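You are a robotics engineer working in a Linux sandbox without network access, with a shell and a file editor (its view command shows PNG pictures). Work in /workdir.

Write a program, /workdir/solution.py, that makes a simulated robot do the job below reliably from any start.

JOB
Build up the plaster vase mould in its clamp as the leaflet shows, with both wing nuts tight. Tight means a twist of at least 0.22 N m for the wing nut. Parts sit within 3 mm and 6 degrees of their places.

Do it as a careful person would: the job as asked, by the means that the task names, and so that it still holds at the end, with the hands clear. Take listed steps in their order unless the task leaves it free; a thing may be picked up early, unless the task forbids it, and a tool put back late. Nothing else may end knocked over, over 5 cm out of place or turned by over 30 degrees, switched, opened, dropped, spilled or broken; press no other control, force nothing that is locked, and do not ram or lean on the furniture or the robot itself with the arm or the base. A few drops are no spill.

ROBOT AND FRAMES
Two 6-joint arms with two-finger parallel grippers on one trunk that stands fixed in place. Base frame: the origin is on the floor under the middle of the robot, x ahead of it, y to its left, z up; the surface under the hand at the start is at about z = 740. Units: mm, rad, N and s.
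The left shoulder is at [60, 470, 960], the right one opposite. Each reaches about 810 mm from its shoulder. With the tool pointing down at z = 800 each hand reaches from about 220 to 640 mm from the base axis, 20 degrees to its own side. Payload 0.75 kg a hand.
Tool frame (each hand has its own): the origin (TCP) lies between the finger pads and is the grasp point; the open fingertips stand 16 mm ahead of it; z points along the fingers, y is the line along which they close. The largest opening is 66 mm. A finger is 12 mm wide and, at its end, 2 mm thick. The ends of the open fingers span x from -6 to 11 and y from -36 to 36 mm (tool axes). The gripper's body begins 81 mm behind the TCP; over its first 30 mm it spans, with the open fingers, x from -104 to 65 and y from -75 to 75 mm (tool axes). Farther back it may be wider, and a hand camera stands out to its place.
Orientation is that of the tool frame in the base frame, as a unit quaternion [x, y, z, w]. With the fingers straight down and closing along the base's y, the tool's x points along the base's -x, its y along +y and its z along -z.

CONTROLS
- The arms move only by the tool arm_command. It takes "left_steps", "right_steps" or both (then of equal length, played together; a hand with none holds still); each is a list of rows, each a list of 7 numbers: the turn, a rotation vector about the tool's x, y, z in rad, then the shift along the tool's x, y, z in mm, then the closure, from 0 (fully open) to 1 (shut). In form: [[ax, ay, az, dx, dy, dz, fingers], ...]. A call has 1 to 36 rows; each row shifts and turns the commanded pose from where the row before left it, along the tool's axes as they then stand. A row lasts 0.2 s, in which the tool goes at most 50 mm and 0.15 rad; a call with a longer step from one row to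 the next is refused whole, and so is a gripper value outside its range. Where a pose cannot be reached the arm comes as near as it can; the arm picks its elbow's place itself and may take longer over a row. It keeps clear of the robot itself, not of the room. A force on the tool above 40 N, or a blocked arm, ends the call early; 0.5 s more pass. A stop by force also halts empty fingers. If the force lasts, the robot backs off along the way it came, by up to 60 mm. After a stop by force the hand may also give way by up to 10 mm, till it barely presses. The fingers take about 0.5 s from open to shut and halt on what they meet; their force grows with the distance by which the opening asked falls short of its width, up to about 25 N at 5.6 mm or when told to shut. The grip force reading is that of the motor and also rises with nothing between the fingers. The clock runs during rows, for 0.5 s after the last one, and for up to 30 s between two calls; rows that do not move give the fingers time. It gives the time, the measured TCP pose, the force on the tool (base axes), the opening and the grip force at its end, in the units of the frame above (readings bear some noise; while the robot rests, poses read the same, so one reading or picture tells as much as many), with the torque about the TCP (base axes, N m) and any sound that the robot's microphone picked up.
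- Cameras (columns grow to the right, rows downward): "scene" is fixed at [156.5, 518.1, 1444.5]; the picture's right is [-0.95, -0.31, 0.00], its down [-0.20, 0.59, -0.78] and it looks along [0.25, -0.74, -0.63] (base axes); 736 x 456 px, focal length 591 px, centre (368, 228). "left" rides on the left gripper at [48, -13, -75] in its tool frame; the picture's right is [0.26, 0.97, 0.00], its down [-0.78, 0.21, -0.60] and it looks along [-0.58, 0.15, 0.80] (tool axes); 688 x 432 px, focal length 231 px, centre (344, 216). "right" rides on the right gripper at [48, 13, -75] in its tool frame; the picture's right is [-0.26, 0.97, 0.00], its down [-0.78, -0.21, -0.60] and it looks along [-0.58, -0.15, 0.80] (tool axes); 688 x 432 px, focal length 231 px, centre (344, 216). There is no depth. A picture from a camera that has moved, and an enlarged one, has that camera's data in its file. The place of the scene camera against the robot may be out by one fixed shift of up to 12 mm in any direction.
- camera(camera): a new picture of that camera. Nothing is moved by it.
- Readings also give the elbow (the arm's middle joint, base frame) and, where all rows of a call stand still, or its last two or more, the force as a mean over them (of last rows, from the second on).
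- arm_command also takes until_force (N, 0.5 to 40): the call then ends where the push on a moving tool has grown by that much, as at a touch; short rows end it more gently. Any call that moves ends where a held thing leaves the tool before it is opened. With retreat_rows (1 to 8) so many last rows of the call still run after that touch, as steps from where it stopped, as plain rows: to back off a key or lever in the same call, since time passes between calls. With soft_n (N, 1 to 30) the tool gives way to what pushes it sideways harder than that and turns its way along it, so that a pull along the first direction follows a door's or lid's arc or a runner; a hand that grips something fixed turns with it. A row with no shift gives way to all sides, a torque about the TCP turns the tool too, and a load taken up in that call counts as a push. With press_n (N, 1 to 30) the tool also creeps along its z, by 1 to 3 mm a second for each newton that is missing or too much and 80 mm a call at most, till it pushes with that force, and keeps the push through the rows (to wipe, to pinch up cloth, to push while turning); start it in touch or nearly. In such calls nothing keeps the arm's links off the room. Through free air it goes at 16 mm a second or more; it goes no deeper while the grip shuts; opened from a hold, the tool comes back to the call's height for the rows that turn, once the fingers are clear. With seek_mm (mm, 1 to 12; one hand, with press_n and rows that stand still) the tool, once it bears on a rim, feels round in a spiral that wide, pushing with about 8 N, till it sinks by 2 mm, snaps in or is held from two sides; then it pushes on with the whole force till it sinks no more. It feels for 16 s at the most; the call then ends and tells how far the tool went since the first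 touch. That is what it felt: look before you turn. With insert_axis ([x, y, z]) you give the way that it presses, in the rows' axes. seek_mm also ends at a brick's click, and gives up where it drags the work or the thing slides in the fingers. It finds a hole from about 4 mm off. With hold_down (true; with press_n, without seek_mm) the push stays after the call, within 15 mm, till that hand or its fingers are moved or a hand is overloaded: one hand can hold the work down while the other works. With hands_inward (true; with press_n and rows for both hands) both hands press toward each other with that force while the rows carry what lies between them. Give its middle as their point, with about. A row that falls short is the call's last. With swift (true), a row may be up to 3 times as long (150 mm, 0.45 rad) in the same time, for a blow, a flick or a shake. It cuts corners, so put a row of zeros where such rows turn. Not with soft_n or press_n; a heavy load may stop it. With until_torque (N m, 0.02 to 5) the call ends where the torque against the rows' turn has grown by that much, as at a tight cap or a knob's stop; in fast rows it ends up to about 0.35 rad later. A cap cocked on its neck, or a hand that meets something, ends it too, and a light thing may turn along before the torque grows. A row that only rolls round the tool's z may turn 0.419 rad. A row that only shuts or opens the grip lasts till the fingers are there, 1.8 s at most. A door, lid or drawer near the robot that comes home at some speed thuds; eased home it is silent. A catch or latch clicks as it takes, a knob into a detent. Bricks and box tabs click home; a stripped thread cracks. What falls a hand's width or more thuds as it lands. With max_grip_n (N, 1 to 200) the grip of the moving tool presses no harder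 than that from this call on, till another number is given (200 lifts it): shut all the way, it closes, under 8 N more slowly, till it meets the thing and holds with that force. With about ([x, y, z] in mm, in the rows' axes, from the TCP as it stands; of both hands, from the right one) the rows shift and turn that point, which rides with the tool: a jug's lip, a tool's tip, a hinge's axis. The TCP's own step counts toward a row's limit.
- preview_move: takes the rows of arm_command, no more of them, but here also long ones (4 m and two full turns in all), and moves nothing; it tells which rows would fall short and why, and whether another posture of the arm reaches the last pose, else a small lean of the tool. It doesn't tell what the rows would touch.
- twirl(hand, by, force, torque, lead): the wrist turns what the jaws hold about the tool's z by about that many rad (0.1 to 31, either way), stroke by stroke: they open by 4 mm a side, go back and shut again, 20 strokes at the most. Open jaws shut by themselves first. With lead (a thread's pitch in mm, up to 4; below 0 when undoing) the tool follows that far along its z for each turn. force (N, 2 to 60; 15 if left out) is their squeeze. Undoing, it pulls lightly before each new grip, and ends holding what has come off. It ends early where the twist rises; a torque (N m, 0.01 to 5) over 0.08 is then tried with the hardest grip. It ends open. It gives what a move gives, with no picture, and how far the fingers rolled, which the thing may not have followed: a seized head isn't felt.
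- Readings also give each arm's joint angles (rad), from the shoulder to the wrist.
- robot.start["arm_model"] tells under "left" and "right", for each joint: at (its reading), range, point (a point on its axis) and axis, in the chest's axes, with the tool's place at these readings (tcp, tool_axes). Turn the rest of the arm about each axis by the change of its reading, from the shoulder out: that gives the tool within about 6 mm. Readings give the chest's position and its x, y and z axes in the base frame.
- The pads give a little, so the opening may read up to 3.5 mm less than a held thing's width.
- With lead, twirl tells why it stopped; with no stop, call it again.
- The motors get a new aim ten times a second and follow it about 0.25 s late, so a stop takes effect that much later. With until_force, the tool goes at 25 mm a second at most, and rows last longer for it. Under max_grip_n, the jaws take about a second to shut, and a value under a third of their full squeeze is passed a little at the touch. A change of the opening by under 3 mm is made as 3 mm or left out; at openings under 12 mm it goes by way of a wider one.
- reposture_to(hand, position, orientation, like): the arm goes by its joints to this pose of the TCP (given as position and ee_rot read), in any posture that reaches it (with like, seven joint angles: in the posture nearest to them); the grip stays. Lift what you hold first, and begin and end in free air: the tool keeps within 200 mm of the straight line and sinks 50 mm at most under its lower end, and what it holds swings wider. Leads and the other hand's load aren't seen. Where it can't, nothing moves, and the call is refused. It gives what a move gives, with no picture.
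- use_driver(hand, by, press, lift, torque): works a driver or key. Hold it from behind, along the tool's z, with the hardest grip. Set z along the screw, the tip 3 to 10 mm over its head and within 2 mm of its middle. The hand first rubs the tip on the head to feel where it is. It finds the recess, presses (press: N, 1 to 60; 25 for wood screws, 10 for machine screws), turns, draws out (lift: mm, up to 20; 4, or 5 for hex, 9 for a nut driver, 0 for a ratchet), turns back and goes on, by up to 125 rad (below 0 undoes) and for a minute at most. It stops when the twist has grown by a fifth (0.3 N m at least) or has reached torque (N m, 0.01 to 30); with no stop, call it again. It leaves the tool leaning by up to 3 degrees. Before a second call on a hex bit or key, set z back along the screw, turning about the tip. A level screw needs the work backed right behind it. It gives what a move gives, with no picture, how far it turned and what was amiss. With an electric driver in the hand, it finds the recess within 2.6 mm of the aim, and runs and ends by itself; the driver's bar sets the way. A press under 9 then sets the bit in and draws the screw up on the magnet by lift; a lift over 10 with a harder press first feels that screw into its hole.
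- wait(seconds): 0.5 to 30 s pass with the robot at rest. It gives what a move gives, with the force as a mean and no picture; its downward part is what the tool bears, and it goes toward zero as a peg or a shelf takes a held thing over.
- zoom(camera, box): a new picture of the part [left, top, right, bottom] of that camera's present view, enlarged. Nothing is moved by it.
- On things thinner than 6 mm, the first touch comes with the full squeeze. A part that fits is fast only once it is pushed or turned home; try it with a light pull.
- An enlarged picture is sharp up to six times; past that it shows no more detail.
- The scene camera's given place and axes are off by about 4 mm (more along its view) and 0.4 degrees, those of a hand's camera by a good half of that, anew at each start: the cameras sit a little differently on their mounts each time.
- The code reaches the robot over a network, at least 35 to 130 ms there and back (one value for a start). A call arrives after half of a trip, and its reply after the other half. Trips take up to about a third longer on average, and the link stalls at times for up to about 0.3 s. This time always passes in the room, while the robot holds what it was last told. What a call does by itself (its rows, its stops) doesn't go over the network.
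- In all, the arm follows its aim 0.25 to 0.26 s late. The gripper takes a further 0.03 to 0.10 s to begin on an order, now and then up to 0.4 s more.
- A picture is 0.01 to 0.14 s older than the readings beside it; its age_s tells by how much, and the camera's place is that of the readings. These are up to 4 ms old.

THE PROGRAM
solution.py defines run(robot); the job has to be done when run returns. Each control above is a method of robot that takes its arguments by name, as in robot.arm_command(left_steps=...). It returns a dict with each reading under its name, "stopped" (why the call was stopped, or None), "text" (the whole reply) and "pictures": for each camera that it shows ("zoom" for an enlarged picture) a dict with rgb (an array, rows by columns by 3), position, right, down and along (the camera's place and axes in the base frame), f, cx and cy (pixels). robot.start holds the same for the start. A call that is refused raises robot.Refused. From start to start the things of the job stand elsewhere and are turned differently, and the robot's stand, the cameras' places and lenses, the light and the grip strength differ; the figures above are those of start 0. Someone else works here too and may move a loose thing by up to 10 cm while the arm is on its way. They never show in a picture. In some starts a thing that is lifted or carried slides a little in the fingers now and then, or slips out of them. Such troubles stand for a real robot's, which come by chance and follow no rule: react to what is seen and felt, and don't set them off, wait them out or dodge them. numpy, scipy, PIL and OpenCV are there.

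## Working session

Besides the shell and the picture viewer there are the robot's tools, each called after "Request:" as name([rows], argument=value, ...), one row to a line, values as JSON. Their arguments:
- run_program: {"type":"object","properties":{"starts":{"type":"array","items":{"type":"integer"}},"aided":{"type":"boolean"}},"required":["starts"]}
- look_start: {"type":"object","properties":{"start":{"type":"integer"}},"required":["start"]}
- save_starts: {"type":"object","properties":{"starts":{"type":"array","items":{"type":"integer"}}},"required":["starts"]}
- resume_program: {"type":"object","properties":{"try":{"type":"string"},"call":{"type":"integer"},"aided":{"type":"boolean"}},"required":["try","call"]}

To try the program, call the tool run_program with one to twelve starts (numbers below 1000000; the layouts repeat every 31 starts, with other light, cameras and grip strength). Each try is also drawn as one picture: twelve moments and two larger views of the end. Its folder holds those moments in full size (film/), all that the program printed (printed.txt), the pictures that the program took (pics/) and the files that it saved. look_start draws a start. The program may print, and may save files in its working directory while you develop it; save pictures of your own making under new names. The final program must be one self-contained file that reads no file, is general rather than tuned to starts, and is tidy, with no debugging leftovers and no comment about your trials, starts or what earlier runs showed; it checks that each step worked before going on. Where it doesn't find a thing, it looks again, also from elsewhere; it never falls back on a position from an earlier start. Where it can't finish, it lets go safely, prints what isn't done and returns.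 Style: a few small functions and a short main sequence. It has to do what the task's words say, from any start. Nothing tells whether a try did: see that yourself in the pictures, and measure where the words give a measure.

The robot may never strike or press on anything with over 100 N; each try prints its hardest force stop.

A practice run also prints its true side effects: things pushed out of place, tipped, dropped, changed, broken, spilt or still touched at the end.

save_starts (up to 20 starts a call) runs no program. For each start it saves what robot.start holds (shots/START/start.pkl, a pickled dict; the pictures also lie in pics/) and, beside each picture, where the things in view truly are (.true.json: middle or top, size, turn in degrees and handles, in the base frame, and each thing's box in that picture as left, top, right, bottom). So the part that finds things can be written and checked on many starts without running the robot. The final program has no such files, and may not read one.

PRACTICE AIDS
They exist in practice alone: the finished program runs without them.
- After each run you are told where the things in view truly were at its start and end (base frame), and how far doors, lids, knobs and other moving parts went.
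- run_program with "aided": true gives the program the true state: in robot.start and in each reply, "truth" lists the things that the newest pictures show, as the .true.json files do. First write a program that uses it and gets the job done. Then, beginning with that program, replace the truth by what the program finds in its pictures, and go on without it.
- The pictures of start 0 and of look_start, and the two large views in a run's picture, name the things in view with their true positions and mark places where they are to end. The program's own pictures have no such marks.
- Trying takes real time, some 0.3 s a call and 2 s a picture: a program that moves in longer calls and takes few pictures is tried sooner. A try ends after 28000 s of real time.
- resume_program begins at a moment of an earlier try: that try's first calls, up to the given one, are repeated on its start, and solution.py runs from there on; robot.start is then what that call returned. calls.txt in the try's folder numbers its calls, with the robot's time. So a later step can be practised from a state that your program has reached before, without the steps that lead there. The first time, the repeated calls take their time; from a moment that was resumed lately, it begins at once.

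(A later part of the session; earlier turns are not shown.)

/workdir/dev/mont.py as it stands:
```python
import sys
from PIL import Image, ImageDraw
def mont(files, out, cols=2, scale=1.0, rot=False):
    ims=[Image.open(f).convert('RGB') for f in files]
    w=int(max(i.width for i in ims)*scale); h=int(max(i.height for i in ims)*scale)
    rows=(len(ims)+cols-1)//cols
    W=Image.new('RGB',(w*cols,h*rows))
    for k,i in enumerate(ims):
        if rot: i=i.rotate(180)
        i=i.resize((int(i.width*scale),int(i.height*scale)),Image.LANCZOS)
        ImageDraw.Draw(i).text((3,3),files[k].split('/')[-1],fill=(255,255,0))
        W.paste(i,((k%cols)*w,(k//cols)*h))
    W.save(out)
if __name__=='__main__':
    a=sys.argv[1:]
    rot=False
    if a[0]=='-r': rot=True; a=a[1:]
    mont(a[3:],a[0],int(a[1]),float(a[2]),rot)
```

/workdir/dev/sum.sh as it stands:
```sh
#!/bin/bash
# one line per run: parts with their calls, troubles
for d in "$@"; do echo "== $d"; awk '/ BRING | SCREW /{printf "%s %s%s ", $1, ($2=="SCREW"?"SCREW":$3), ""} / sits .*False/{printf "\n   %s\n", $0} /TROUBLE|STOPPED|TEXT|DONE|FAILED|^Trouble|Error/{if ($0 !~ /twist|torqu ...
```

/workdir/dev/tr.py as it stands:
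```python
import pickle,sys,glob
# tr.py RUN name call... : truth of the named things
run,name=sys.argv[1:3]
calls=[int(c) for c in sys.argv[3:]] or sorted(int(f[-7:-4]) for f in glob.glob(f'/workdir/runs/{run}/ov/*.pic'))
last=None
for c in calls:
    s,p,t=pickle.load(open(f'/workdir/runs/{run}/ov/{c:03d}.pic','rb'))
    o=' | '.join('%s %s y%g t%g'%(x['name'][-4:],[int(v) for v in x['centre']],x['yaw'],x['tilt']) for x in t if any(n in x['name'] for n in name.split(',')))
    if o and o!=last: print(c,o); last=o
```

Request:
run_program(starts=[31,32,33,34,36,37,38,39,44,45,47,42], aided=true)

```text
start 31: the program ran to its end; ended at 2047 s after 736 calls; force stops 0; side effects: none; picture: runs/031_start31/film.png
truly, at the start (base frame, mm): plaster foot piece middle [536.0, -339.0, 754.0], turned -92.0 degrees; plaster mould half middle [523.0, 110.0, 780.0], turned -50.0 degrees; plaster mould half middle [486.0, 21.0, 780.0], turned 177.0 degrees; mould band middle [322.0, -350.0, 748.0], turned 98.0 degrees; plaster pouring collar middle [341.0, 78.0, 754.0], turned 76.0 degrees; clamp bar middle [258.0, -137.0, 747.0], turned -95.0 degrees; wing nut middle [332.0, 0.0, 748.0], turned 118.0 degrees; wing nut middle [550.0, -73.0, 748.0], turned -128.0 degrees; firing rod middle [355.0, 210.0, 763.0], turned 0.0 degrees; drilled post middle [495.0, 250.0, 838.0], turned -90.0 degrees; firing rod middle [355.0, 250.0, 763.0], turned 0.0 degrees; rod rest middle [400.0, 250.0, 753.0], turned -90.0 degrees; firing rod middle [355.0, 290.0, 763.0], turned 0.0 degrees; square foot middle [420.0, 410.0, 759.0], turned -90.0 degrees
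truly, at the end (base frame, mm): plaster foot piece middle [439.0, -131.0, 772.0], turned 90.0 degrees; plaster mould half middle [420.0, -131.0, 816.0], turned 90.0 degrees; mould band middle [438.0, -131.0, 829.0], turned -90.0 degrees; clamp bar middle [439.0, -131.0, 885.0], turned 90.0 degrees; wing nut middle [440.0, -48.0, 903.0], turned 127.0 degrees; firing rod middle [355.0, 290.0, 763.0], turned 0.0 degrees; square foot middle [420.0, 410.0, 759.0], turned -90.0 degrees; firing rod middle [355.0, 250.0, 763.0], turned 0.0 degrees; firing rod middle [355.0, 210.0, 763.0], turned 0.0 degrees; drilled post middle [495.0, 250.0, 838.0], turned -90.0 degrees; rod rest middle [400.0, 250.0, 753.0], turned -90.0 degrees; bead board middle [400.0, 580.0, 746.0], turned -90.0 degrees
truly, parts that move: brown post carton back top flap turns from 90 (shut) to 0 (open) degrees: 0 at the start, 0 to 0 on the way, 0 at the end; brown post carton front top flap turns from 90 (shut) to 0 (open) degrees: 0 at the start, 0 to 0 on the way, 0 at the end; brown post carton left top flap turns from 90 (shut) to 0 (open) degrees: 0 at the start, 0 to 0 on the way, 0 at the end
The mould is built up in its clamp and both wing nuts are tight.

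start 32: the simulator could not run this start; take another

start 33: the program ran to its end; ended at 1976 s after 703 calls; force stops 0; side effects: none; picture: runs/031_start33/film.png
truly, at the start (base frame, mm): plaster foot piece middle [558.0, -212.0, 754.0], turned -85.0 degrees; plaster mould half middle [517.0, 87.0, 780.0], turned -19.0 degrees; plaster mould half middle [408.0, 211.0, 780.0], turned -46.0 degrees; mould band middle [328.0, -201.0, 748.0], turned -118.0 degrees; plaster pouring collar middle [513.0, 216.0, 754.0], turned 38.0 degrees; clamp bar middle [305.0, 9.0, 747.0], turned -116.0 degrees; wing nut middle [553.0, -20.0, 748.0], turned -162.0 degrees; wing nut middle [405.0, 119.0, 748.0], turned 50.0 degrees; firing rod middle [355.0, 311.0, 763.0], turned 0.0 degrees; firing rod middle [355.0, 351.0, 763.0], turned 0.0 degrees; drilled post middle [495.0, 350.0, 838.0], turned -90.0 degrees; firing rod middle [355.0, 391.0, 763.0], turned 0.0 degrees; rod rest middle [400.0, 350.0, 753.0], turned -90.0 degrees; mould leaflet middle [728.0, -84.0, 873.0], turned -86.0 degrees
truly, at the end (base frame, mm): plaster foot piece middle [440.0, -31.0, 772.0], turned -90.0 degrees; plaster mould half middle [459.0, -31.0, 816.0], turned -90.0 degrees; plaster mould half middle [422.0, -31.0, 816.0], turned 91.0 degrees; mould band middle [440.0, -31.0, 829.0], turned -90.0 degrees; plaster pouring collar middle [440.0, -32.0, 863.0], turned -45.0 degrees; clamp bar middle [440.0, -29.0, 885.0], turned -89.0 degrees; wing nut middle [440.0, -112.0, 903.0], turned 60.0 degrees; wing nut middle [440.0, 52.0, 903.0], turned -157.0 degrees; drilled post middle [495.0, 350.0, 838.0], turned -90.0 degrees; rod rest middle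 [400.0, 350.0, 753.0], turned -90.0 degrees
truly, parts that move: brown post carton left top flap turns from 90 (shut) to 0 (open) degrees: 0 at the start, 0 to 0 on the way, 0 at the end; brown post carton front top flap turns from 90 (shut) to 0 (open) degrees: 0 at the start, 0 to 0 on the way, 0 at the end
The mould is built up in its clamp and both wing nuts are tight.

start 34: the simulator could not run this start; take another

start 36: the program ran to its end; ended at 1319 s after 438 calls; force stops 0; side effects: none; picture: runs/031_start36/film.png
truly, at the start (base frame, mm): plaster foot piece middle [518.0, -220.0, 754.0], turned -3.0 degrees; plaster mould half middle [534.0, 228.0, 780.0], turned 15.0 degrees; plaster mould half middle [355.0, 188.0, 780.0], turned 144.0 degrees; mould band middle [302.0, -197.0, 748.0], turned -19.0 degrees; plaster pouring collar middle [551.0, 125.0, 754.0], turned 136.0 degrees; clamp bar middle [295.0, 18.0, 747.0], turned 86.0 degrees; wing nut middle [270.0, 228.0, 748.0], turned 117.0 degrees; wing nut middle [546.0, 16.0, 748.0], turned -123.0 degrees; drilled post middle [495.0, 350.0, 838.0], turned -90.0 degrees; firing rod middle [355.0, 311.0, 763.0], turned 0.0 degrees; firing rod middle [355.0, 351.0, 763.0], turned 0.0 degrees; rod rest middle [400.0, 350.0, 753.0], turned -90.0 degrees; firing rod middle [355.0, 391.0, 763.0], turned 0.0 degrees; square foot middle [420.0, 510.0, 759.0], turned -90.0 degrees; mould leaflet middle [713.0, -82.0, 873.0], turned -89.0 degrees
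truly, at the end (base frame, mm): plaster foot piece middle [439.0, -30.0, 772.0], turned 90.0 degrees; plaster mould half middle [457.0, -30.0, 816.0], turned -90.0 degrees; plaster mould half middle [421.0, -30.0, 816.0], turned 90.0 degrees; mould band middle [439.0, -30.0, 829.0], turned 90.0 degrees; plaster pouring collar middle [438.0, -30.0, 863.0], turned -102.0 degrees; clamp bar middle [440.0, -31.0, 885.0], turned 90.0 degrees; wing nut middle [270.0, 228.0, 748.0], turned 117.0 degrees; wing nut middle [527.0, 26.0, 748.0], turned -10.0 degrees; firing rod middle [355.0, 391.0, 763.0], turned 0.0 degrees; firing rod middle [355.0, 351.0, 763.0], turned 0.0 degrees; firing rod middle [355.0, 311.0, 763.0], turned 0.0 degrees; drilled post middle [495.0, 350.0, 838.0], turned -90.0 degrees; rod rest middle [400.0, 350.0, 753.0], turned -90.0 degrees; square foot middle [420.0, 510.0, 759.0], turned -90.0 degrees
truly, parts that move: brown post carton left top flap turns from 90 (shut) to 0 (open) degrees: 0 at the start, 0 to 0 on the way, 0 at the end; brown post carton back top flap turns from 90 (shut) to 0 (open) degrees: 0 at the start, 0 to 0 on the way, 0 at the end
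Not finished: the wing nut was not found. Not in place: wing nut, wing nut. The wing nuts are not both tight.

start 37: the program ran to its end; ended at 2216 s after 807 calls; force stops 0; side effects: none; picture: runs/031_start37/film.png
truly, at the start (base frame, mm): plaster foot piece middle [565.0, -282.0, 754.0], turned -29.0 degrees; plaster mould half middle [385.0, -100.0, 780.0], turned -97.0 degrees; plaster mould half middle [458.0, 117.0, 780.0], turned 118.0 degrees; mould band middle [360.0, -263.0, 748.0], turned -149.0 degrees; plaster pouring collar middle [332.0, 184.0, 754.0], turned -161.0 degrees; clamp bar middle [309.0, -67.0, 747.0], turned -94.0 degrees; wing nut middle [622.0, 86.0, 748.0], turned -74.0 degrees; wing nut middle [573.0, -71.0, 748.0], turned -6.0 degrees; firing rod middle [405.0, 261.0, 763.0], turned 0.0 degrees; firing rod middle [405.0, 301.0, 763.0], turned 0.0 degrees; drilled post middle [545.0, 300.0, 838.0], turned -90.0 degrees; firing rod middle [405.0, 341.0, 763.0], turned 0.0 degrees; rod rest middle [450.0, 300.0, 753.0], turned -90.0 degrees; square foot middle [470.0, 460.0, 759.0], turned -90.0 degrees
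truly, at the end (base frame, mm): plaster foot piece middle [490.0, -81.0, 772.0], turned 90.0 degrees; plaster mould half middle [473.0, -81.0, 816.0], turned 90.0 degrees; plaster mould half middle [510.0, -81.0, 816.0], turned -90.0 degrees; mould band middle [492.0, -81.0, 829.0], turned 90.0 degrees; plaster pouring collar middle [491.0, -80.0, 863.0], turned 65.0 degrees; clamp bar middle [490.0, -79.0, 885.0], turned 89.0 degrees; wing nut middle [490.0, 2.0, 903.0], turned 143.0 degrees; wing nut middle [490.0, -162.0, 903.0], turned 64.0 degrees; firing rod middle [405.0, 341.0, 763.0], turned 0.0 degrees; firing rod middle [405.0, 301.0, 763.0], turned 0.0 degrees; firing rod middle [405.0, 261.0, 763.0], turned 0.0 degrees; square foot middle [470.0, 460.0, 759.0], turned -90.0 degrees; drilled post middle [545.0, 300.0, 838.0], turned -90.0 degrees; rod rest middle [450.0, 300.0, 753.0], turned -90.0 degrees
truly, parts that move: brown post carton front top flap turns from 90 (shut) to 0 (open) degrees: 0 at the start, 0 to 0 on the way, 0 at the end
The mould is built up in its clamp and both wing nuts are tight.

start 38: the program ran to its end; ended at 2104 s after 715 calls; force stops 0; side effects: none; picture: runs/031_start38/film.png
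truly, at the start (base frame, mm): plaster foot piece middle [580.0, -94.0, 754.0], turned 96.0 degrees; plaster mould half middle [538.0, 261.0, 780.0], turned 175.0 degrees; plaster mould half middle [340.0, 312.0, 780.0], turned -46.0 degrees; mould band middle [419.0, -123.0, 748.0], turned 99.0 degrees; plaster pouring collar middle [397.0, 55.0, 754.0], turned 67.0 degrees; clamp bar middle [311.0, 100.0, 747.0], turned -91.0 degrees; wing nut middle [429.0, 250.0, 748.0], turned -31.0 degrees; wing nut middle [386.0, 199.0, 748.0], turned -12.0 degrees; firing rod middle [405.0, 411.0, 763.0], turned 0.0 degrees; drilled post middle [545.0, 450.0, 838.0], turned -90.0 degrees; firing rod middle [405.0, 451.0, 763.0], turned 0.0 degrees; firing rod middle [405.0, 491.0, 763.0], turned 0.0 degrees; rod rest middle [450.0, 450.0, 753.0], turned -90.0 degrees; square foot middle [470.0, 610.0, 759.0], turned -90.0 degrees
truly, at the end (base frame, mm): plaster foot piece middle [491.0, 70.0, 772.0], turned 90.0 degrees; plaster mould half middle [510.0, 70.0, 816.0], turned -90.0 degrees; plaster mould half middle [473.0, 71.0, 816.0], turned 91.0 degrees; mould band middle [492.0, 70.0, 829.0], turned 91.0 degrees; plaster pouring collar middle [491.0, 71.0, 863.0], turned 28.0 degrees; clamp bar middle [490.0, 71.0, 885.0], turned 89.0 degrees; wing nut middle [490.0, 152.0, 903.0], turned 175.0 degrees; wing nut middle [490.0, -12.0, 903.0], turned 143.0 degrees; firing rod middle [405.0, 411.0, 763.0], turned 0.0 degrees; firing rod middle [405.0, 451.0, 763.0], turned 0.0 degrees; firing rod middle [405.0, 491.0, 763.0], turned 0.0 degrees; drilled post middle [545.0, 450.0, 838.0], turned -90.0 degrees; rod rest middle [450.0, 450.0, 753.0], turned -90.0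 degrees
The mould is built up in its clamp and both wing nuts are tight.

start 39: the program ran to its end; ended at 2442 s after 862 calls; force stops 0; side effects: none; picture: runs/031_start39/film.png
truly, at the start (base frame, mm): plaster foot piece middle [517.0, -268.0, 754.0], turned -8.0 degrees; plaster mould half middle [591.0, 111.0, 780.0], turned 144.0 degrees; plaster mould half middle [383.0, 50.0, 780.0], turned 86.0 degrees; mould band middle [335.0, -303.0, 748.0], turned 89.0 degrees; plaster pouring collar middle [381.0, -125.0, 754.0], turned 122.0 degrees; clamp bar middle [304.0, -109.0, 747.0], turned -90.0 degrees; wing nut middle [594.0, -169.0, 748.0], turned -162.0 degrees; wing nut middle [429.0, -303.0, 748.0], turned -93.0 degrees; firing rod middle [405.0, 261.0, 763.0], turned 0.0 degrees; firing rod middle [405.0, 301.0, 763.0], turned 0.0 degrees; drilled post middle [545.0, 300.0, 838.0], turned -90.0 degrees; firing rod middle [405.0, 341.0, 763.0], turned 0.0 degrees; rod rest middle [450.0, 300.0, 753.0], turned -90.0 degrees
truly, at the end (base frame, mm): plaster foot piece middle [490.0, -81.0, 772.0], turned 90.0 degrees; plaster mould half middle [509.0, -81.0, 816.0], turned -90.0 degrees; plaster mould half middle [472.0, -81.0, 816.0], turned 90.0 degrees; mould band middle [491.0, -81.0, 829.0], turned -90.0 degrees; plaster pouring collar middle [492.0, -80.0, 863.0], turned 164.0 degrees; clamp bar middle [489.0, -80.0, 885.0], turned 90.0 degrees; wing nut middle [490.0, 2.0, 903.0], turned 41.0 degrees; wing nut middle [490.0, -162.0, 903.0], turned 65.0 degrees; drilled post middle [545.0, 300.0, 838.0], turned -90.0 degrees; rod rest middle [450.0, 300.0, 753.0], turned -90.0 degrees
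truly, parts that move: brown post carton front top flap turns from 90 (shut) to 0 (open) degrees: 0 at the start, 0 to 0 on the way, 0 at the end
The mould is built up in its clamp and both wing nuts are tight.

start 44: the program ran to its end; ended at 621 s after 178 calls; force stops 0; side effects: none; picture: runs/031_start44/film.png
truly, at the start (base frame, mm): plaster foot piece middle [509.0, -224.0, 754.0], turned 72.0 degrees; plaster mould half middle [580.0, 16.0, 780.0], turned -95.0 degrees; plaster mould half middle [414.0, 200.0, 780.0], turned -82.0 degrees; mould band middle [345.0, -202.0, 748.0], turned -97.0 degrees; plaster pouring collar middle [295.0, 161.0, 754.0], turned 57.0 degrees; clamp bar middle [296.0, -16.0, 747.0], turned -104.0 degrees; wing nut middle [587.0, -118.0, 748.0], turned 173.0 degrees; wing nut middle [362.0, -296.0, 748.0], turned 153.0 degrees; firing rod middle [355.0, 311.0, 763.0], turned 0.0 degrees; drilled post middle [495.0, 350.0, 838.0], turned -90.0 degrees; firing rod middle [355.0, 351.0, 763.0], turned 0.0 degrees; rod rest middle [400.0, 350.0, 753.0], turned -90.0 degrees; firing rod middle [355.0, 391.0, 763.0], turned 0.0 degrees; mould leaflet middle [737.0, -86.0, 873.0], turned -87.0 degrees
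truly, at the end (base frame, mm): plaster foot piece middle [441.0, -29.0, 772.0], turned 90.0 degrees; plaster mould half middle [279.0, 253.0, 785.0], turned 86.0 degrees; plaster mould half middle [414.0, 200.0, 780.0], turned -82.0 degrees; mould band middle [345.0, -202.0, 748.0], turned -97.0 degrees; plaster pouring collar middle [295.0, 161.0, 754.0], turned 57.0 degrees; clamp bar middle [296.0, -16.0, 747.0], turned -104.0 degrees; wing nut middle [243.0, 27.0, 748.0], turned -31.0 degrees; wing nut middle [362.0, -296.0, 748.0], turned 153.0 degrees; drilled post middle [495.0, 350.0, 838.0], turned -90.0 degrees; rod rest middle [400.0, 350.0, 753.0], turned -90.0 degrees; square foot middle [420.0, 510.0, 759.0], turned -90.0 degrees
Not finished: the mould half was not found. Not in place: bar, band, mould half, mould half, collar, wing nut, wing nut. The wing nuts are not both tight.

start 45: the simulator could not run this start; take another

start 47: the program ran to its end; ended at 2034 s after 701 calls; force stops 0; side effects: none; picture: runs/031_start47/film.png
truly, at the start (base frame, mm): plaster foot piece middle [523.0, -118.0, 754.0], turned 98.0 degrees; plaster mould half middle [470.0, 284.0, 780.0], turned 147.0 degrees; plaster mould half middle [515.0, 196.0, 780.0], turned 176.0 degrees; mould band middle [319.0, -112.0, 748.0], turned 23.0 degrees; plaster pouring collar middle [282.0, 277.0, 754.0], turned 3.0 degrees; clamp bar middle [276.0, 85.0, 747.0], turned -90.0 degrees; wing nut middle [338.0, 45.0, 748.0], turned 168.0 degrees; wing nut middle [564.0, -1.0, 748.0], turned 112.0 degrees; drilled post middle [495.0, 450.0, 838.0], turned -90.0 degrees; firing rod middle [355.0, 410.0, 763.0], turned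 0.0 degrees; firing rod middle [355.0, 450.0, 763.0], turned 0.0 degrees; mould leaflet middle [697.0, 9.0, 873.0], turned -89.0 degrees; rod rest middle [400.0, 450.0, 753.0], turned -90.0 degrees; firing rod middle [355.0, 490.0, 763.0], turned 0.0 degrees
truly, at the end (base frame, mm): plaster foot piece middle [440.0, 70.0, 772.0], turned -90.0 degrees; plaster mould half middle [422.0, 69.0, 816.0], turned 90.0 degrees; plaster mould half middle [459.0, 70.0, 816.0], turned -89.0 degrees; mould band middle [440.0, 70.0, 829.0], turned 90.0 degrees; plaster pouring collar middle [440.0, 68.0, 863.0], turned 137.0 degrees; clamp bar middle [440.0, 70.0, 885.0], turned 89.0 degrees; wing nut middle [440.0, 152.0, 903.0], turned -22.0 degrees; wing nut middle [440.0, -12.0, 903.0], turned 143.0 degrees; firing rod middle [355.0, 410.0, 763.0], turned 0.0 degrees; firing rod middle [355.0, 450.0, 763.0], turned 0.0 degrees; firing rod middle [355.0, 490.0, 763.0], turned 0.0 degrees; drilled post middle [495.0, 450.0, 838.0], turned -90.0 degrees; rod rest middle [400.0, 450.0, 753.0], turned -90.0 degrees; square foot middle [420.0, 610.0, 759.0], turned -90.0 degrees
truly, parts that move: slab roller bed slides from 0 (shut) to 480 (open) mm: 0 at the start, 0 to 0 on the way, 0 at the end
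The mould is built up in its clamp and both wing nuts are tight.

start 42: the program ran to its end; ended at 1871 s after 654 calls; force stops 0; side effects: none; picture: runs/031_start42/film.png
truly, at the start (base frame, mm): plaster foot piece middle [500.0, -226.0, 754.0], turned -127.0 degrees; plaster mould half middle [444.0, 186.0, 780.0], turned -54.0 degrees; plaster mould half middle [535.0, -44.0, 780.0], turned 76.0 degrees; mould band middle [343.0, -219.0, 748.0], turned 94.0 degrees; plaster pouring collar middle [306.0, 157.0, 754.0], turned 11.0 degrees; clamp bar middle [255.0, -26.0, 747.0], turned -84.0 degrees; wing nut middle [302.0, 229.0, 748.0], turned 74.0 degrees; wing nut middle [244.0, -253.0, 748.0], turned -103.0 degrees; firing rod middle [355.0, 311.0, 763.0], turned 0.0 degrees; drilled post middle [495.0, 350.0, 838.0], turned -90.0 degrees; firing rod middle [355.0, 351.0, 763.0], turned 0.0 degrees; firing rod middle [355.0, 391.0, 763.0], turned 0.0 degrees; mould leaflet middle [689.0, -85.0, 873.0], turned -90.0 degrees; rod rest middle [400.0, 350.0, 753.0], turned -90.0 degrees
truly, at the end (base frame, mm): plaster foot piece middle [440.0, -30.0, 772.0], turned 90.0 degrees; plaster mould half middle [422.0, -29.0, 816.0], turned 90.0 degrees; plaster mould half middle [460.0, -30.0, 816.0], turned -91.0 degrees; mould band middle [441.0, -29.0, 829.0], turned -90.0 degrees; plaster pouring collar middle [442.0, -29.0, 863.0], turned -70.0 degrees; clamp bar middle [440.0, -31.0, 885.0], turned 90.0 degrees; wing nut middle [440.0, 52.0, 903.0], turned 19.0 degrees; wing nut middle [440.0, -112.0, 903.0], turned 83.0 degrees; firing rod middle [355.0, 391.0, 763.0], turned 0.0 degrees; firing rod middle [355.0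, 351.0, 763.0], turned 0.0 degrees; firing rod middle [355.0, 311.0, 763.0], turned 0.0 degrees; drilled post middle [495.0, 350.0, 838.0], turned -90.0 degrees; rod rest middle [400.0, 350.0, 753.0], turned -90.0 degrees; square foot middle [420.0, 510.0, 759.0], turned -90.0 degrees
The mould is built up in its clamp and both wing nuts are tight.
```

```bash
cd /workdir; cp -r src bak/src_031; ls runs | grep 031; ls runs/031_start32 runs/031_start34 runs/031_start45 | head -30; free -m; dev/sum.sh 031_start31 031_start33 031_start36 031_start37 031_start38 031_start39 031_start44 031_start47 031_start42
```

```text
031_start31
031_start32
031_start33
031_start34
031_start36
031_start37
031_start38
031_start39
031_start42
031_start44
031_start45
031_start47
runs/031_start32:
log.txt
ov
pics
printed.txt
solution.py
state022.pkl
state046.pkl
state086.pkl

runs/031_start34:
log.txt
ov
pics
printed.txt
solution.py
state021.pkl
state057.pkl
state109.pkl

runs/031_start45:
log.txt
ov
pics
printed.txt
solution.py
state021.pkl
state044.pkl
state065.pkl
               total        used        free      shared  buff/cache   available
Mem:            3984         375        3006          13         846        3609
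Swap:              0           0           0
== 031_start31
22 wing 45 foot 92 mould 151 mould 217 mould 
   225   sits mould half False [2.8 0.  0.2 1.1]
255 mould 257 band 287 collar 320 bar 382 wing 441 SCREW 547 wing 595 SCREW 
   717 STOPPED arm_command stopped in row 3 (right hand): the held thing left the tool; the commanded pose is now the measured one
720 wing 723 SCREW 
   734 DONE

== 031_start33
21 wing 43 foot 87 mould 
   100 TROUBLE the left arm does not reach
143 mould 193 mould 195 band 240 collar 279 bar 316 wing 
   325 TEXT left hand out of reach, approached as far as the arm can: row 3 (row 3: the arm would meet the robot's body; short by 3.0
368 SCREW 485 wing 556 SCREW 
   678 STOPPED arm_command stopped in row 3 (left hand): the held thing left the tool; the commanded pose is now the measured one
681 wing 684 SCREW 
   701 DONE

== 031_start36
21 collar 42 wing 
    53 TROUBLE the wing nut is not where it was
53 foot 87 mould 122 mould 190 mould 
   198   sits mould half False [3.7 0.  0.2 0.1]
272 mould 274 band 302 collar 335 bar 379 wing 
   379 TROUBLE found no way to move the wing nut
   437 FAILED Traceback (most recent call last):
       _build(w); log('DONE')

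== 031_start37
21 wing 41 wing 64 foot 98 mould 178 mould 223 mould 227 band 265 collar 300 bar 351 wing 411 SCREW 528 wing 590 SCREW 788 wing 792 SCREW 
   802 STOPPED arm_command stopped in row 4 (right hand): the held thing left the tool; the commanded pose is now the measured one
   805 DONE

== 031_start38
21 foot 
    21 TROUBLE found no way to move the foot piece
42 bar 122 mould 173 mould 220 mould 222 band 273 collar 298 bar 328 wing 395 SCREW 514 wing 579 SCREW 696 wing 698 SCREW 
   713 DONE

== 031_start39
22 wing 
    26 TROUBLE the wing nut is not where it was
46 foot 82 mould 147 mould 196 mould 
   204   sits mould half False [4.2 0.1 0.2 0.9]
   217 TROUBLE the mould half has slid in the fingers
   266   sits mould half False [14.   0.1  0.4  0.3]
   266 TROUBLE found no way to move the mould half
266 mould 
   294   sits mould half False [13.6  0.1  0.2  0.2]
327 mould 368 mould 370 band 
   382 TROUBLE the band has slid in the fingers
401 collar 448 bar 481 wing 529 SCREW 635 wing 724 SCREW 
   841 STOPPED arm_command stopped in row 4 (left hand): the held thing left the tool; the commanded pose is now the measured one
844 wing 848 SCREW 
   857 STOPPED arm_command stopped in row 3 (right hand): the held thing left the tool; the commanded pose is now the measured one
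   860 DONE

== 031_start44
22 wing 45 foot 81 mould 
   115 STOPPED arm_command stopped in row 5 (left hand): the held thing left the tool; the commanded pose is now the measured one
   117 TROUBLE the left arm was stopped: stopped in row 5 (left hand): the held thing left the tool; the commanded pose is now the me
   177 FAILED Traceback (most recent call last):
       _build(w); log('DONE')

== 031_start47
20 wing 
    23 TROUBLE the wing nut is not where it was
42 foot 99 mould 132 mould 168 mould 170 band 207 collar 239 bar 320 wing 383 SCREW 528 wing 571 SCREW 
   678 STOPPED arm_command stopped in row 4 (left hand): the held thing left the tool; the commanded pose is now the measured one
681 wing 683 SCREW 
   699 DONE

== 031_start42
21 foot 56 mould 108 mould 161 mould 163 band 
   175 TROUBLE the band has slid in the fingers
192 collar 228 bar 
   243 TROUBLE the bar has slid in the fingers
   245 TROUBLE the bar has slid in the fingers
263 wing 324 SCREW 435 wing 506 SCREW 632 wing 634 SCREW 
   652 DONE
```

```bash
cd /workdir && for s in 32 34 45; do echo == $s; cat runs/031_start$s/printed.txt | tail -5; tail -n 8 runs/031_start$s/log.txt | cut -c1-200; ls -la --time-style=full-iso runs/031_start$s/log.txt runs/031_start$s/solution.py; done; dmesg 2>/dev/null | tail -5; cat /sys/fs/cgroup/memory.max /sys/fs/cgroup/memory.events 2>/dev/null
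```

```text
== 32
 94   move  miss [-1.1  0.3 -3.7  0.1  0.2  0. ] F [-7.7  7.8  2. ]
 95   trim True [-0.7  0.7 -0.1  0.4  0.1 -0. ]
 96   move  miss [-2.2  1.2 -1.8  0.4  0.3  0.1] F [-11.   10.6   0.7]
 97   grip 0 -> 40.3 23.9N
 98   move  miss [ 4.2 -3.3 10.2 -0.6 -0.9 -0.4] F [ 0.3  0.6 -6.2]
 99 look l mo88 mo75 cl92 dtool [-0.   0.  -0.2 -0.  -0.1  0. ] dheld[ 20.4  -2.2  -4.9   0.8 -13.9   5.7]
 99   check_hold 27.6 [ 196.4 -101.6   15.    -4.6  -13.5  -49.5]
 99   pick in hand vs plan [ 19.3   0.5  -6.8   1.3 -13.9   5.7]
-rw-r--r-- 1 agent agent  7937 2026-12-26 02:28:05.157984508 +0000 runs/031_start32/log.txt
-rw-r--r-- 1 agent agent 92855 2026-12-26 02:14:04.873522089 +0000 runs/031_start32/solution.py
== 34
127   sink 9.1 [187.5  84.4   0.1   0.3  -0.4   0.9] F [ 1.9 -1.   7.2]
128   grip 48.4 -> 48.6 0.0N
129   move  miss [-0.1 -1.2 -1.5 -0.  -0.1 -0.2] F [ 0.4  0.6 -4.2]
130 look l wi97 co100 mo93 wi94 mo94 ba100 fo86 cl98 ba89 dtool [ 0.1 -0.2  0.2  0.   0.1 -0.1] 
130   plan right goal wide w37 lean 29 t773
130 PICK right mould half w37 lean 29 tw wide at [186.8  84.3   0.2   0.1   0.    0.9] t773
132   travel [ 3.9 -1.  -4.3  0.7  1.6 -0.2]
134   travel [ 5.4 -1.7  7.8  1.  -0.3 -0.3]
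-rw-r--r-- 1 agent agent 11775 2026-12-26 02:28:40.953984508 +0000 runs/031_start34/log.txt
-rw-r--r-- 1 agent agent 92855 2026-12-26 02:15:13.089984508 +0000 runs/031_start34/solution.py
== 45
106 LEAVE_IN_PLACE [   0.9   -0.7   18.1    0.2   -0.2 -179.9] t754
107   grip 47 -> 46.8 0.0N
108   move  miss [-0.6 -1.6 -0.6  0.   0.2 -0.2] F [-0.5 -1.  -4.2]
108   leave_in_place fo[   0.9   -0.7   18.1    0.2   -0.2 -179.9]
109   travel [-1.1 -2.9 -5.1 -0.6  0.2 -0.1]
110 look r fo70 cl89 ba98 mo66 co98 wi93 mo83 dtool [-0.5 -0.3 -0.5 -0.  -0.2 -0. ] 
110   inspect foot piece [   0.9   -0.4   18.2    0.1   -0.  -179.8] [1.  0.2 0.1 0.2] s0.71
110   sits foot piece True [1.  0.2 0.1 0.2]
-rw-r--r-- 1 agent agent  8834 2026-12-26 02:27:38.833984508 +0000 runs/031_start45/log.txt
-rw-r--r-- 1 agent agent 92855 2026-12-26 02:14:36.484423235 +0000 runs/031_start45/solution.py
```

```bash
cd /workdir && export OMP_NUM_THREADS=1 OPENBLAS_NUM_THREADS=1; /usr/bin/time -v python3 dev/tplan.py 1 2>&1 | grep -E "^1 |Maximum res" || python3 - <<'E'
import subprocess,resource
print(subprocess.run(['python3','dev/tplan.py','1'],capture_output=True,text=True).stdout, resource.getrusage(resource.RUSAGE_CHILDREN).ru_maxrss/1e3,'MB')
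E
awk '$1>=42 && $1<=54' runs/031_start36/log.txt | cut -c1-190;  python3 dev/tr.py 031_start36 "wing nut" 2>&1 | head -20
```

```text
1 |*wi r21H/21L|fo r7/7|mo l36F/36T r18F/18|mo l0F/0T r39S1/39T r0F/0|ba r10/10|co r21/21|ba r16/16|wi l21h/45A r34/12 sr2|wi l0h/45A r33/12T r28/28 sl22 sr2 390
 866.096 MB
 42 look l wi89 co92 mo89 ba100 cl86 dtool [ 0.3  1.   0.4 -0.   0.1 -0. ] 
 42   plan left table level w32 lean 35 t736
 42 SAVED 42
 42 BRING wing nut t736
 42   plan left table level w32 lean 35 t821
 42 PICK left wing nut w32 lean 35 tw level at [  40.2 -113.7    8.2   33.3  107.6  107.5] t821
 44   travel [-0.8 -0.7  3.6  0.3 -0.7  0. ]
 45 look l wi91 cl90 fo69 dtool [ 0.  -2.   0.3 -0.1  0.4 -0.3] 
 46   move  miss [ 2.1 -0.3  2.2 -0.2 -0.6 -0. ] F [-6.7  5.1  2.9]
 47 look l wi85 cl83 fo66 dtool [-0.1 -0.  -0.1 -0.  -0.   0. ] 
 48   move  miss [ 0.3  0.2 -0.1 -0.2  0.1  0.2] F [-9.5  7.5  3.6]
 48   trim True [ 0.3  0.2 -0.1 -0.2  0.1  0.2]
 49   move  miss [-0.8  0.  -0.6 -0.   0.4 -0. ] F [-10.4   8.5   2.2]
 50   grip 0 -> 6.6 28.9N
 51   grip 48 -> 47.9 0.1N
 52   move  miss [ 1.  -1.3  6.2 -0.2 -0.7  0. ] F [ 2.4 -3.1 -3.9]
 53 look l wi53 cl91 fo65 dtool [ 0.3  0.2  0.2  0.1 -0.   0. ] 
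 53   search wing nut 0.48
 53   locate wing nut True [ 67.6 -88.7   8.3  48.9 -82.4 -59.9]
 53 TROUBLE the wing nut is not where it was
 53 SAVED 53
 53 BRING foot piece t1463
 53   plan right goal final w36 lean 7 t1466
 53 PICK right foot piece w36 lean 7 tw final at [-190.3  -77.9   -0.1   -0.3    0.2  -92.3] t1466
3  nut [270, 228, 748] y117 t90 |  nut [546, 16, 748] y-123 t90
53  nut [270, 228, 748] y117 t90 |  nut [527, 26, 748] y-10 t90
```

```bash
cd /workdir && awk '$1>=81 && $1<=125' runs/031_start44/log.txt | cut -c1-190; cat dev/tr.py; cat dev/crop.py
```

```text
 81 look r fo77 ba100 cl87 mo88 co98 dtool [-0.1  1.  -0.7  0.   0.   0.1] 
 81   inspect foot piece [ 0.8 -1.  18.1 -0.  -0.2  0.1] [1.3 0.1 0.2 0.1] s0.78
 81   sits foot piece True [1.3 0.1 0.2 0.1]
 81   plan left table shift w39 lean 48 t638
 81 SAVED 81
 81 BRING mould half t638
 81   plan left table shift w39 lean 48 t646
 81 PICK left mould half w39 lean 48 tw shift at [  48.  -122.1    0.1    0.3   -0.   174.4] t646
 83   travel [ 3.2  1.6 -2.7 -1.6  0.9  0.2]
 85   travel [ 2.2 -0.7 15.9 -1.  -1.3 -0. ]
 86 look l mo100 fo90 cl98 ba95 wi95 dtool [-0.7 -0.6  1.3 -0.1  0.3 -0.1] 
 87   move  miss [ 1.  -0.6  7.3 -0.3 -0.6 -0.2] F [ 3.9 -1.2  1.6]
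 88 look l mo97 fo83 cl98 ba94 wi98 dtool [ 0.1 -0.1  0.  -0.   0.  -0. ] 
 89   move  miss [-0.7 -1.1  0.1 -0.2  0.2  0.4] F [-11.8   8.1   4.5]
 89   trim True [-0.7 -1.1  0.1 -0.2  0.2  0.4]
 90   move  miss [-0.2 -2.3  4.2 -0.3 -0.1  0.1] F [-11.3   7.4   2.8]
 91   grip 0 -> 41.1 20.8N
 92   move  miss [ 5.8 -2.  18.3 -1.  -1.3 -0.1] F [ 7.2 -5.3 -7.9]
 93 look l mo!26 fo84 cl98 ba95 wi95 dtool [ 0.1 -0.5 -0.3 -0.1 -0.   0. ] dheld[ 0.  0.  0.  0. -0. -0.]
 94 look l anew mo58 fo83 cl98 ba95 wi94 dtool [ 0.1  0.1 -0.5  0.  -0.  -0. ] dheld[  0.5 -11.3  -1.9  -4.2   0.4  19. ]
 94   check_hold 30.0 [  49.  -102.6   11.5    2.     8.6 -166. ]
 94   pick in hand vs plan [  3.1 -11.2   2.1  -4.2   0.1  19.1]
 94   plan left table shift w39 lean 49 t758
 94 SET_DOWN  t758
 94 CARRY  t758
 97 look l mo!42 ba99 dtool [-0.4  0.  -0.1  0.   0.3 -0.1] dheld[ 0.  0.  0.  0. -0.  0.]
 98 look l anew mo!34 wi96 ba99 dtool [ 0.2 -0.1 -0.5 -0.1 -0.  -0. ] dheld[ 0.  0.  0. -0.  0. -0.]
 98   check_hold None [248.7 160.7 232.5  -2.9   0.6 -29. ]
 99   travel [-3.2  0.3 -2.7  0.7  0.5 -0.5]
100   move  miss [-4.8 -3.9 -4.2 -0.5  0.9 -0.3] F [0.9 4.3 7.3]
101   trim True [0.3 0.7 1.  0.3 0.3 0. ]
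102   sink 8.0 [251.9 164.   -0.9   0.3  -1.  -29.7] F [0.5 1.4 6.1]
103   grip 52.6 -> 52.5 0.0N
104   move  miss [ 1.3  2.3  1.   0.3 -0.1  0.2] F [-0.2 -0.1 -4.7]
105 look l mo!37 co92 mo96 dtool [-0.4 -0.   0.5  0.  -0.1  0. ] 
105   search mould half 0.50
105   locate mould half True [265.5 155.4   0.1  -0.   -0.  -14. ]
105   plan left goal wide w37 lean 30 t831
105 PICK left mould half w37 lean 29 tw wide at [265.4 155.7   0.2   0.1  -0.  -14.4] t831
106   travel [-0.4  2.  -1.3  0.4  0.1  0.3]
107 look l mo91 co95 mo92 wi98 ba100 dtool [ 0.2 -0.3  0.4  0.  -0.1  0.2] 
108   move  miss [-0.9  0.2 -0.4  0.1  0.1  0.3] F [ 0.8 -1.5  3.5]
109 look l mo93 co97 mo94 wi97 ba99 dtool [ 0.1 -0.1 -0.   0.  -0.  -0. ] 
110   move  miss [-1.2  0.7  1.   0.1  0.1  0.1] F [0.3 1.1 2. ]
110   trim True [-1.2  0.7  1.   0.1  0.1  0.1]
111   move  miss [-0.5  0.2 -0.2 -0.1  0.1  0.1] F [ 0.4 -1.1  3.6]
112   grip 0 -> 36.9 20.9N
113   move  miss [ 3.4 -2.4  2.3 -0.3 -0.6 -0.5] F [-1.7  1.1 -8.3]
114 look l mo95 co100 mo95 ba98 dtool [-0.1 -0.3 -0.4 -0.   0.  -0. ] dheld[ 1.6 -1.2  0.2  0.1 -0.4  2.3]
114   check_hold 3.3 [270.  157.2  28.1   0.7  -0.7 -11.8]
114   pick in hand vs plan [ 1.6 -0.5 -0.1  0.2 -0.3  2.3]
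114   plan left goal wide w37 lean 29 t864
114 INSERT  t864
114 CARRY  t864
115 STOPPED arm_command stopped in row 5 (left hand): the held thing left the tool; the commanded pose is now the measured one
116   grip 66 -> 65.8 0.1N
117   move  miss [ 4.1 -0.6  7.7 -1.3 -1.7  0.3] F [ 0.8  0.9 -4.7]
117 TROUBLE the left arm was stopped: stopped in row 5 (left hand): the held thing left the tool; the commanded pose is now the measured one
117 SURVEY  t1467
118   travel [ 0.6  0.3 -2.1  0.7  0.3  0.2]
120   travel [ 1.6  0.3 12.9  1.4 -0.9 -0.3]
121 look r fo69 ba100 ba93 cl93 co100 dtool [ 0.1 -0.5  0.3 -0.   0.  -0.1] 
122   travel [-0.3 -0.8 -1.2 -0.5 -0.2 -0.1]
123 look r ba86 wi92 ba99 wi84 fo84 cl95 co100 mo85 dtool [-0.2  0.3  0.2  0.  -0.1  0. ] 
124   travel [-0.2 -0.2  5.7  0.6 -0.5 -0.2]
125 look r fo94 cl94 dtool [-0.  -0.3 -0.2 -0.   0.1 -0. ] 
import pickle,sys,glob
# tr.py RUN name call... : truth of the named things
run,name=sys.argv[1:3]
calls=[int(c) for c in sys.argv[3:]] or sorted(int(f[-7:-4]) for f in glob.glob(f'/workdir/runs/{run}/ov/*.pic'))
last=None
for c in calls:
    s,p,t=pickle.load(open(f'/workdir/runs/{run}/ov/{c:03d}.pic','rb'))
    o=' | '.join('%s %s y%g t%g'%(x['name'][-4:],[int(v) for v in x['centre']],x['yaw'],x['tilt']) for x in t if any(n in x['name'] for n in name.split(',')))
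    if o and o!=last: print(c,o); last=o
exec(open('/workdir/dev/off.py').read())
# usage: crop.py out name run:call ...   -> raw + overlay crops round the named thing nearest to the tool
def crop(run,call,name,half=45,scale=4):
    w,arm,pic=at(run,call)
    t=min([t for t in w.things if t.name.startswith(name) and t.pose is not None],key=lambda t:norm((w.where(t)-arm.tool())[:3,3]))
    M=w.relative(arm,t)[0]; u=arm.view.project(apply(M,t.shape.middle[None]))[0]
    half=int(max(half,1.3*t.shape.radius*231/M[2,3])); scale=180/half
    out=[]
    for im in (cv2.resize(np.asarray(pic['rgb']),None,fx=scale,fy=scale,interpolation=cv2.INTER_CUBIC),overlay(w,arm,pic,scale)):
        c=cv2.getRectSubPix(im,(360,360),tuple(map(float,u*scale))).copy(); cv2.putText(c,f'{run[-7:]}:{call} {t.support:.2f}',(3,14),0,.45,(255,255,0)); out.append(c)
    return out
if __name__=='__main__':
    ims=[]
    for a in sys.argv[3:]:
        r,c=a.split(':'); ims+=crop(r,int(c),sys.argv[2])
    grid(ims,sys.argv[1],4)
```

```bash
cd /workdir && for d in runs/02[2-9]* runs/03*; do [ -f $d/log.txt ] && awk -v d=$d '/ PICK /{p=$3" "$4" "$5" "$6" "$7" "$8; n++} / SCREW /{p="screw"} /left the tool/ && /STOPPED/ && p!="screw"{print d, $1, "OUT", p} /TEXT.*(thud|sound|heard)/{print d,$0} /has slid|not show in the fing/{print d,$1,"slid",p} END{print d, "picks", n > "/dev/stderr"}' $d/log.txt 2>>/tmp/picks.txt; done | cut -c1-150; awk '{s+=$3} END{print s, NR}' /tmp/picks.txt; rm /tmp/picks.txt; python3 dev/tr.py 031_start44 half
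```

```text
runs/022_start4 568 OUT left wing nut w11 lean 20
runs/022_start9 209 OUT left band w11.5 lean 11 tw
runs/024_start15 187 slid left mould half w28 lean 25
runs/024_start16 34 OUT left wing nut w32 lean 35
runs/024_start16 235 OUT left collar w54 lean 7 tw
runs/024_start16 235 TEXT heard: thud
runs/024_start16 409 OUT left wing nut w38 lean 20
runs/024_start17 222 slid right mould half w28 lean 30
runs/024_start17 314 slid right band w11.5 lean 10 tw
runs/024_start2 280 slid right band w11.5 lean 9 tw
runs/024_start2 330 slid right band w11.5 lean 12 tw
runs/024_start2 354 slid right band w11.5 lean 12 tw
runs/024_start5 193 slid left mould half w28 lean 14
runs/027_start10 184 slid left mould half w29 lean 24
runs/027_start10 333 slid left mould half w29 lean 24
runs/027_start10 357 slid left mould half w29 lean 24
runs/027_start11 88 OUT right mould half w29 lean 14
runs/027_start11 168 slid right mould half w29 lean 15
runs/027_start11 204 OUT left mould half w29 lean 15
runs/027_start11 242 slid left mould half w29 lean 15
runs/027_start11 341 slid right band w13 lean 10 tw
runs/027_start12 141 slid right mould half w26 lean 36
runs/027_start14 32 OUT right wing nut w38 lean 21
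runs/027_start18 111 OUT right mould half w44 lean 34
runs/027_start18 147 slid right mould half w26 lean 36
runs/027_start39 56 OUT right foot piece w36 lean 0
runs/027_start48 63 OUT left mould half w26 lean 42
runs/031_start39 217 slid right mould half w27 lean 10
runs/031_start39 382 slid right band w13 lean 10 tw
runs/031_start42 175 slid right band w13 lean 10 tw
runs/031_start42 243 slid right bar w46 lean 15 tw
runs/031_start42 245 slid right bar w46 lean 15 tw
runs/031_start44 115 OUT left mould half w37 lean 29
462 46
4 half [580, 16, 780] y-95 t0 | half [414, 200, 780] y-82 t0
93 half [571, 19, 788] y-72 t10 | half [414, 200, 780] y-82 t0
94 half [571, 18, 788] y-72 t11 | half [414, 200, 780] y-82 t0
97 half [268, 249, 998] y71 t41 | half [414, 200, 780] y-82 t0
105 half [267, 240, 780] y75 t0 | half [414, 200, 780] y-82 t0
114 half [266, 243, 808] y78 t1 | half [414, 200, 780] y-82 t0
121 half [279, 253, 785] y86 t7 | half [414, 200, 780] y-82 t0
```

```bash
cd /workdir && grep -E "search|locate" runs/031_start44/log.txt | tail -8; ls runs/031_start44/ov/*.jpg | tail -22 | xargs -n1 basename | tr '\n' ' '; export OMP_NUM_THREADS=1 OPENBLAS_NUM_THREADS=1; python3 dev/mont.py pics/m.png 2 1 runs/031_start44/ov/{114,131,133,135}.jpg
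```

```text
137   search mould half 0.29
137   locate mould half False 
157   search mould half 0.30
157   locate mould half False 
177   search mould half 0.31
177   locate mould half False 
    search_for_lost(world)
  File "solution.py", line 1281, in search_for_lost
125.jpg 127.jpg 131.jpg 133.jpg 135.jpg 137.jpg 141.jpg 143.jpg 145.jpg 147.jpg 151.jpg 153.jpg 155.jpg 157.jpg 161.jpg 163.jpg 165.jpg 167.jpg 171.jpg 173.jpg 175.jpg 177.jpg 
```

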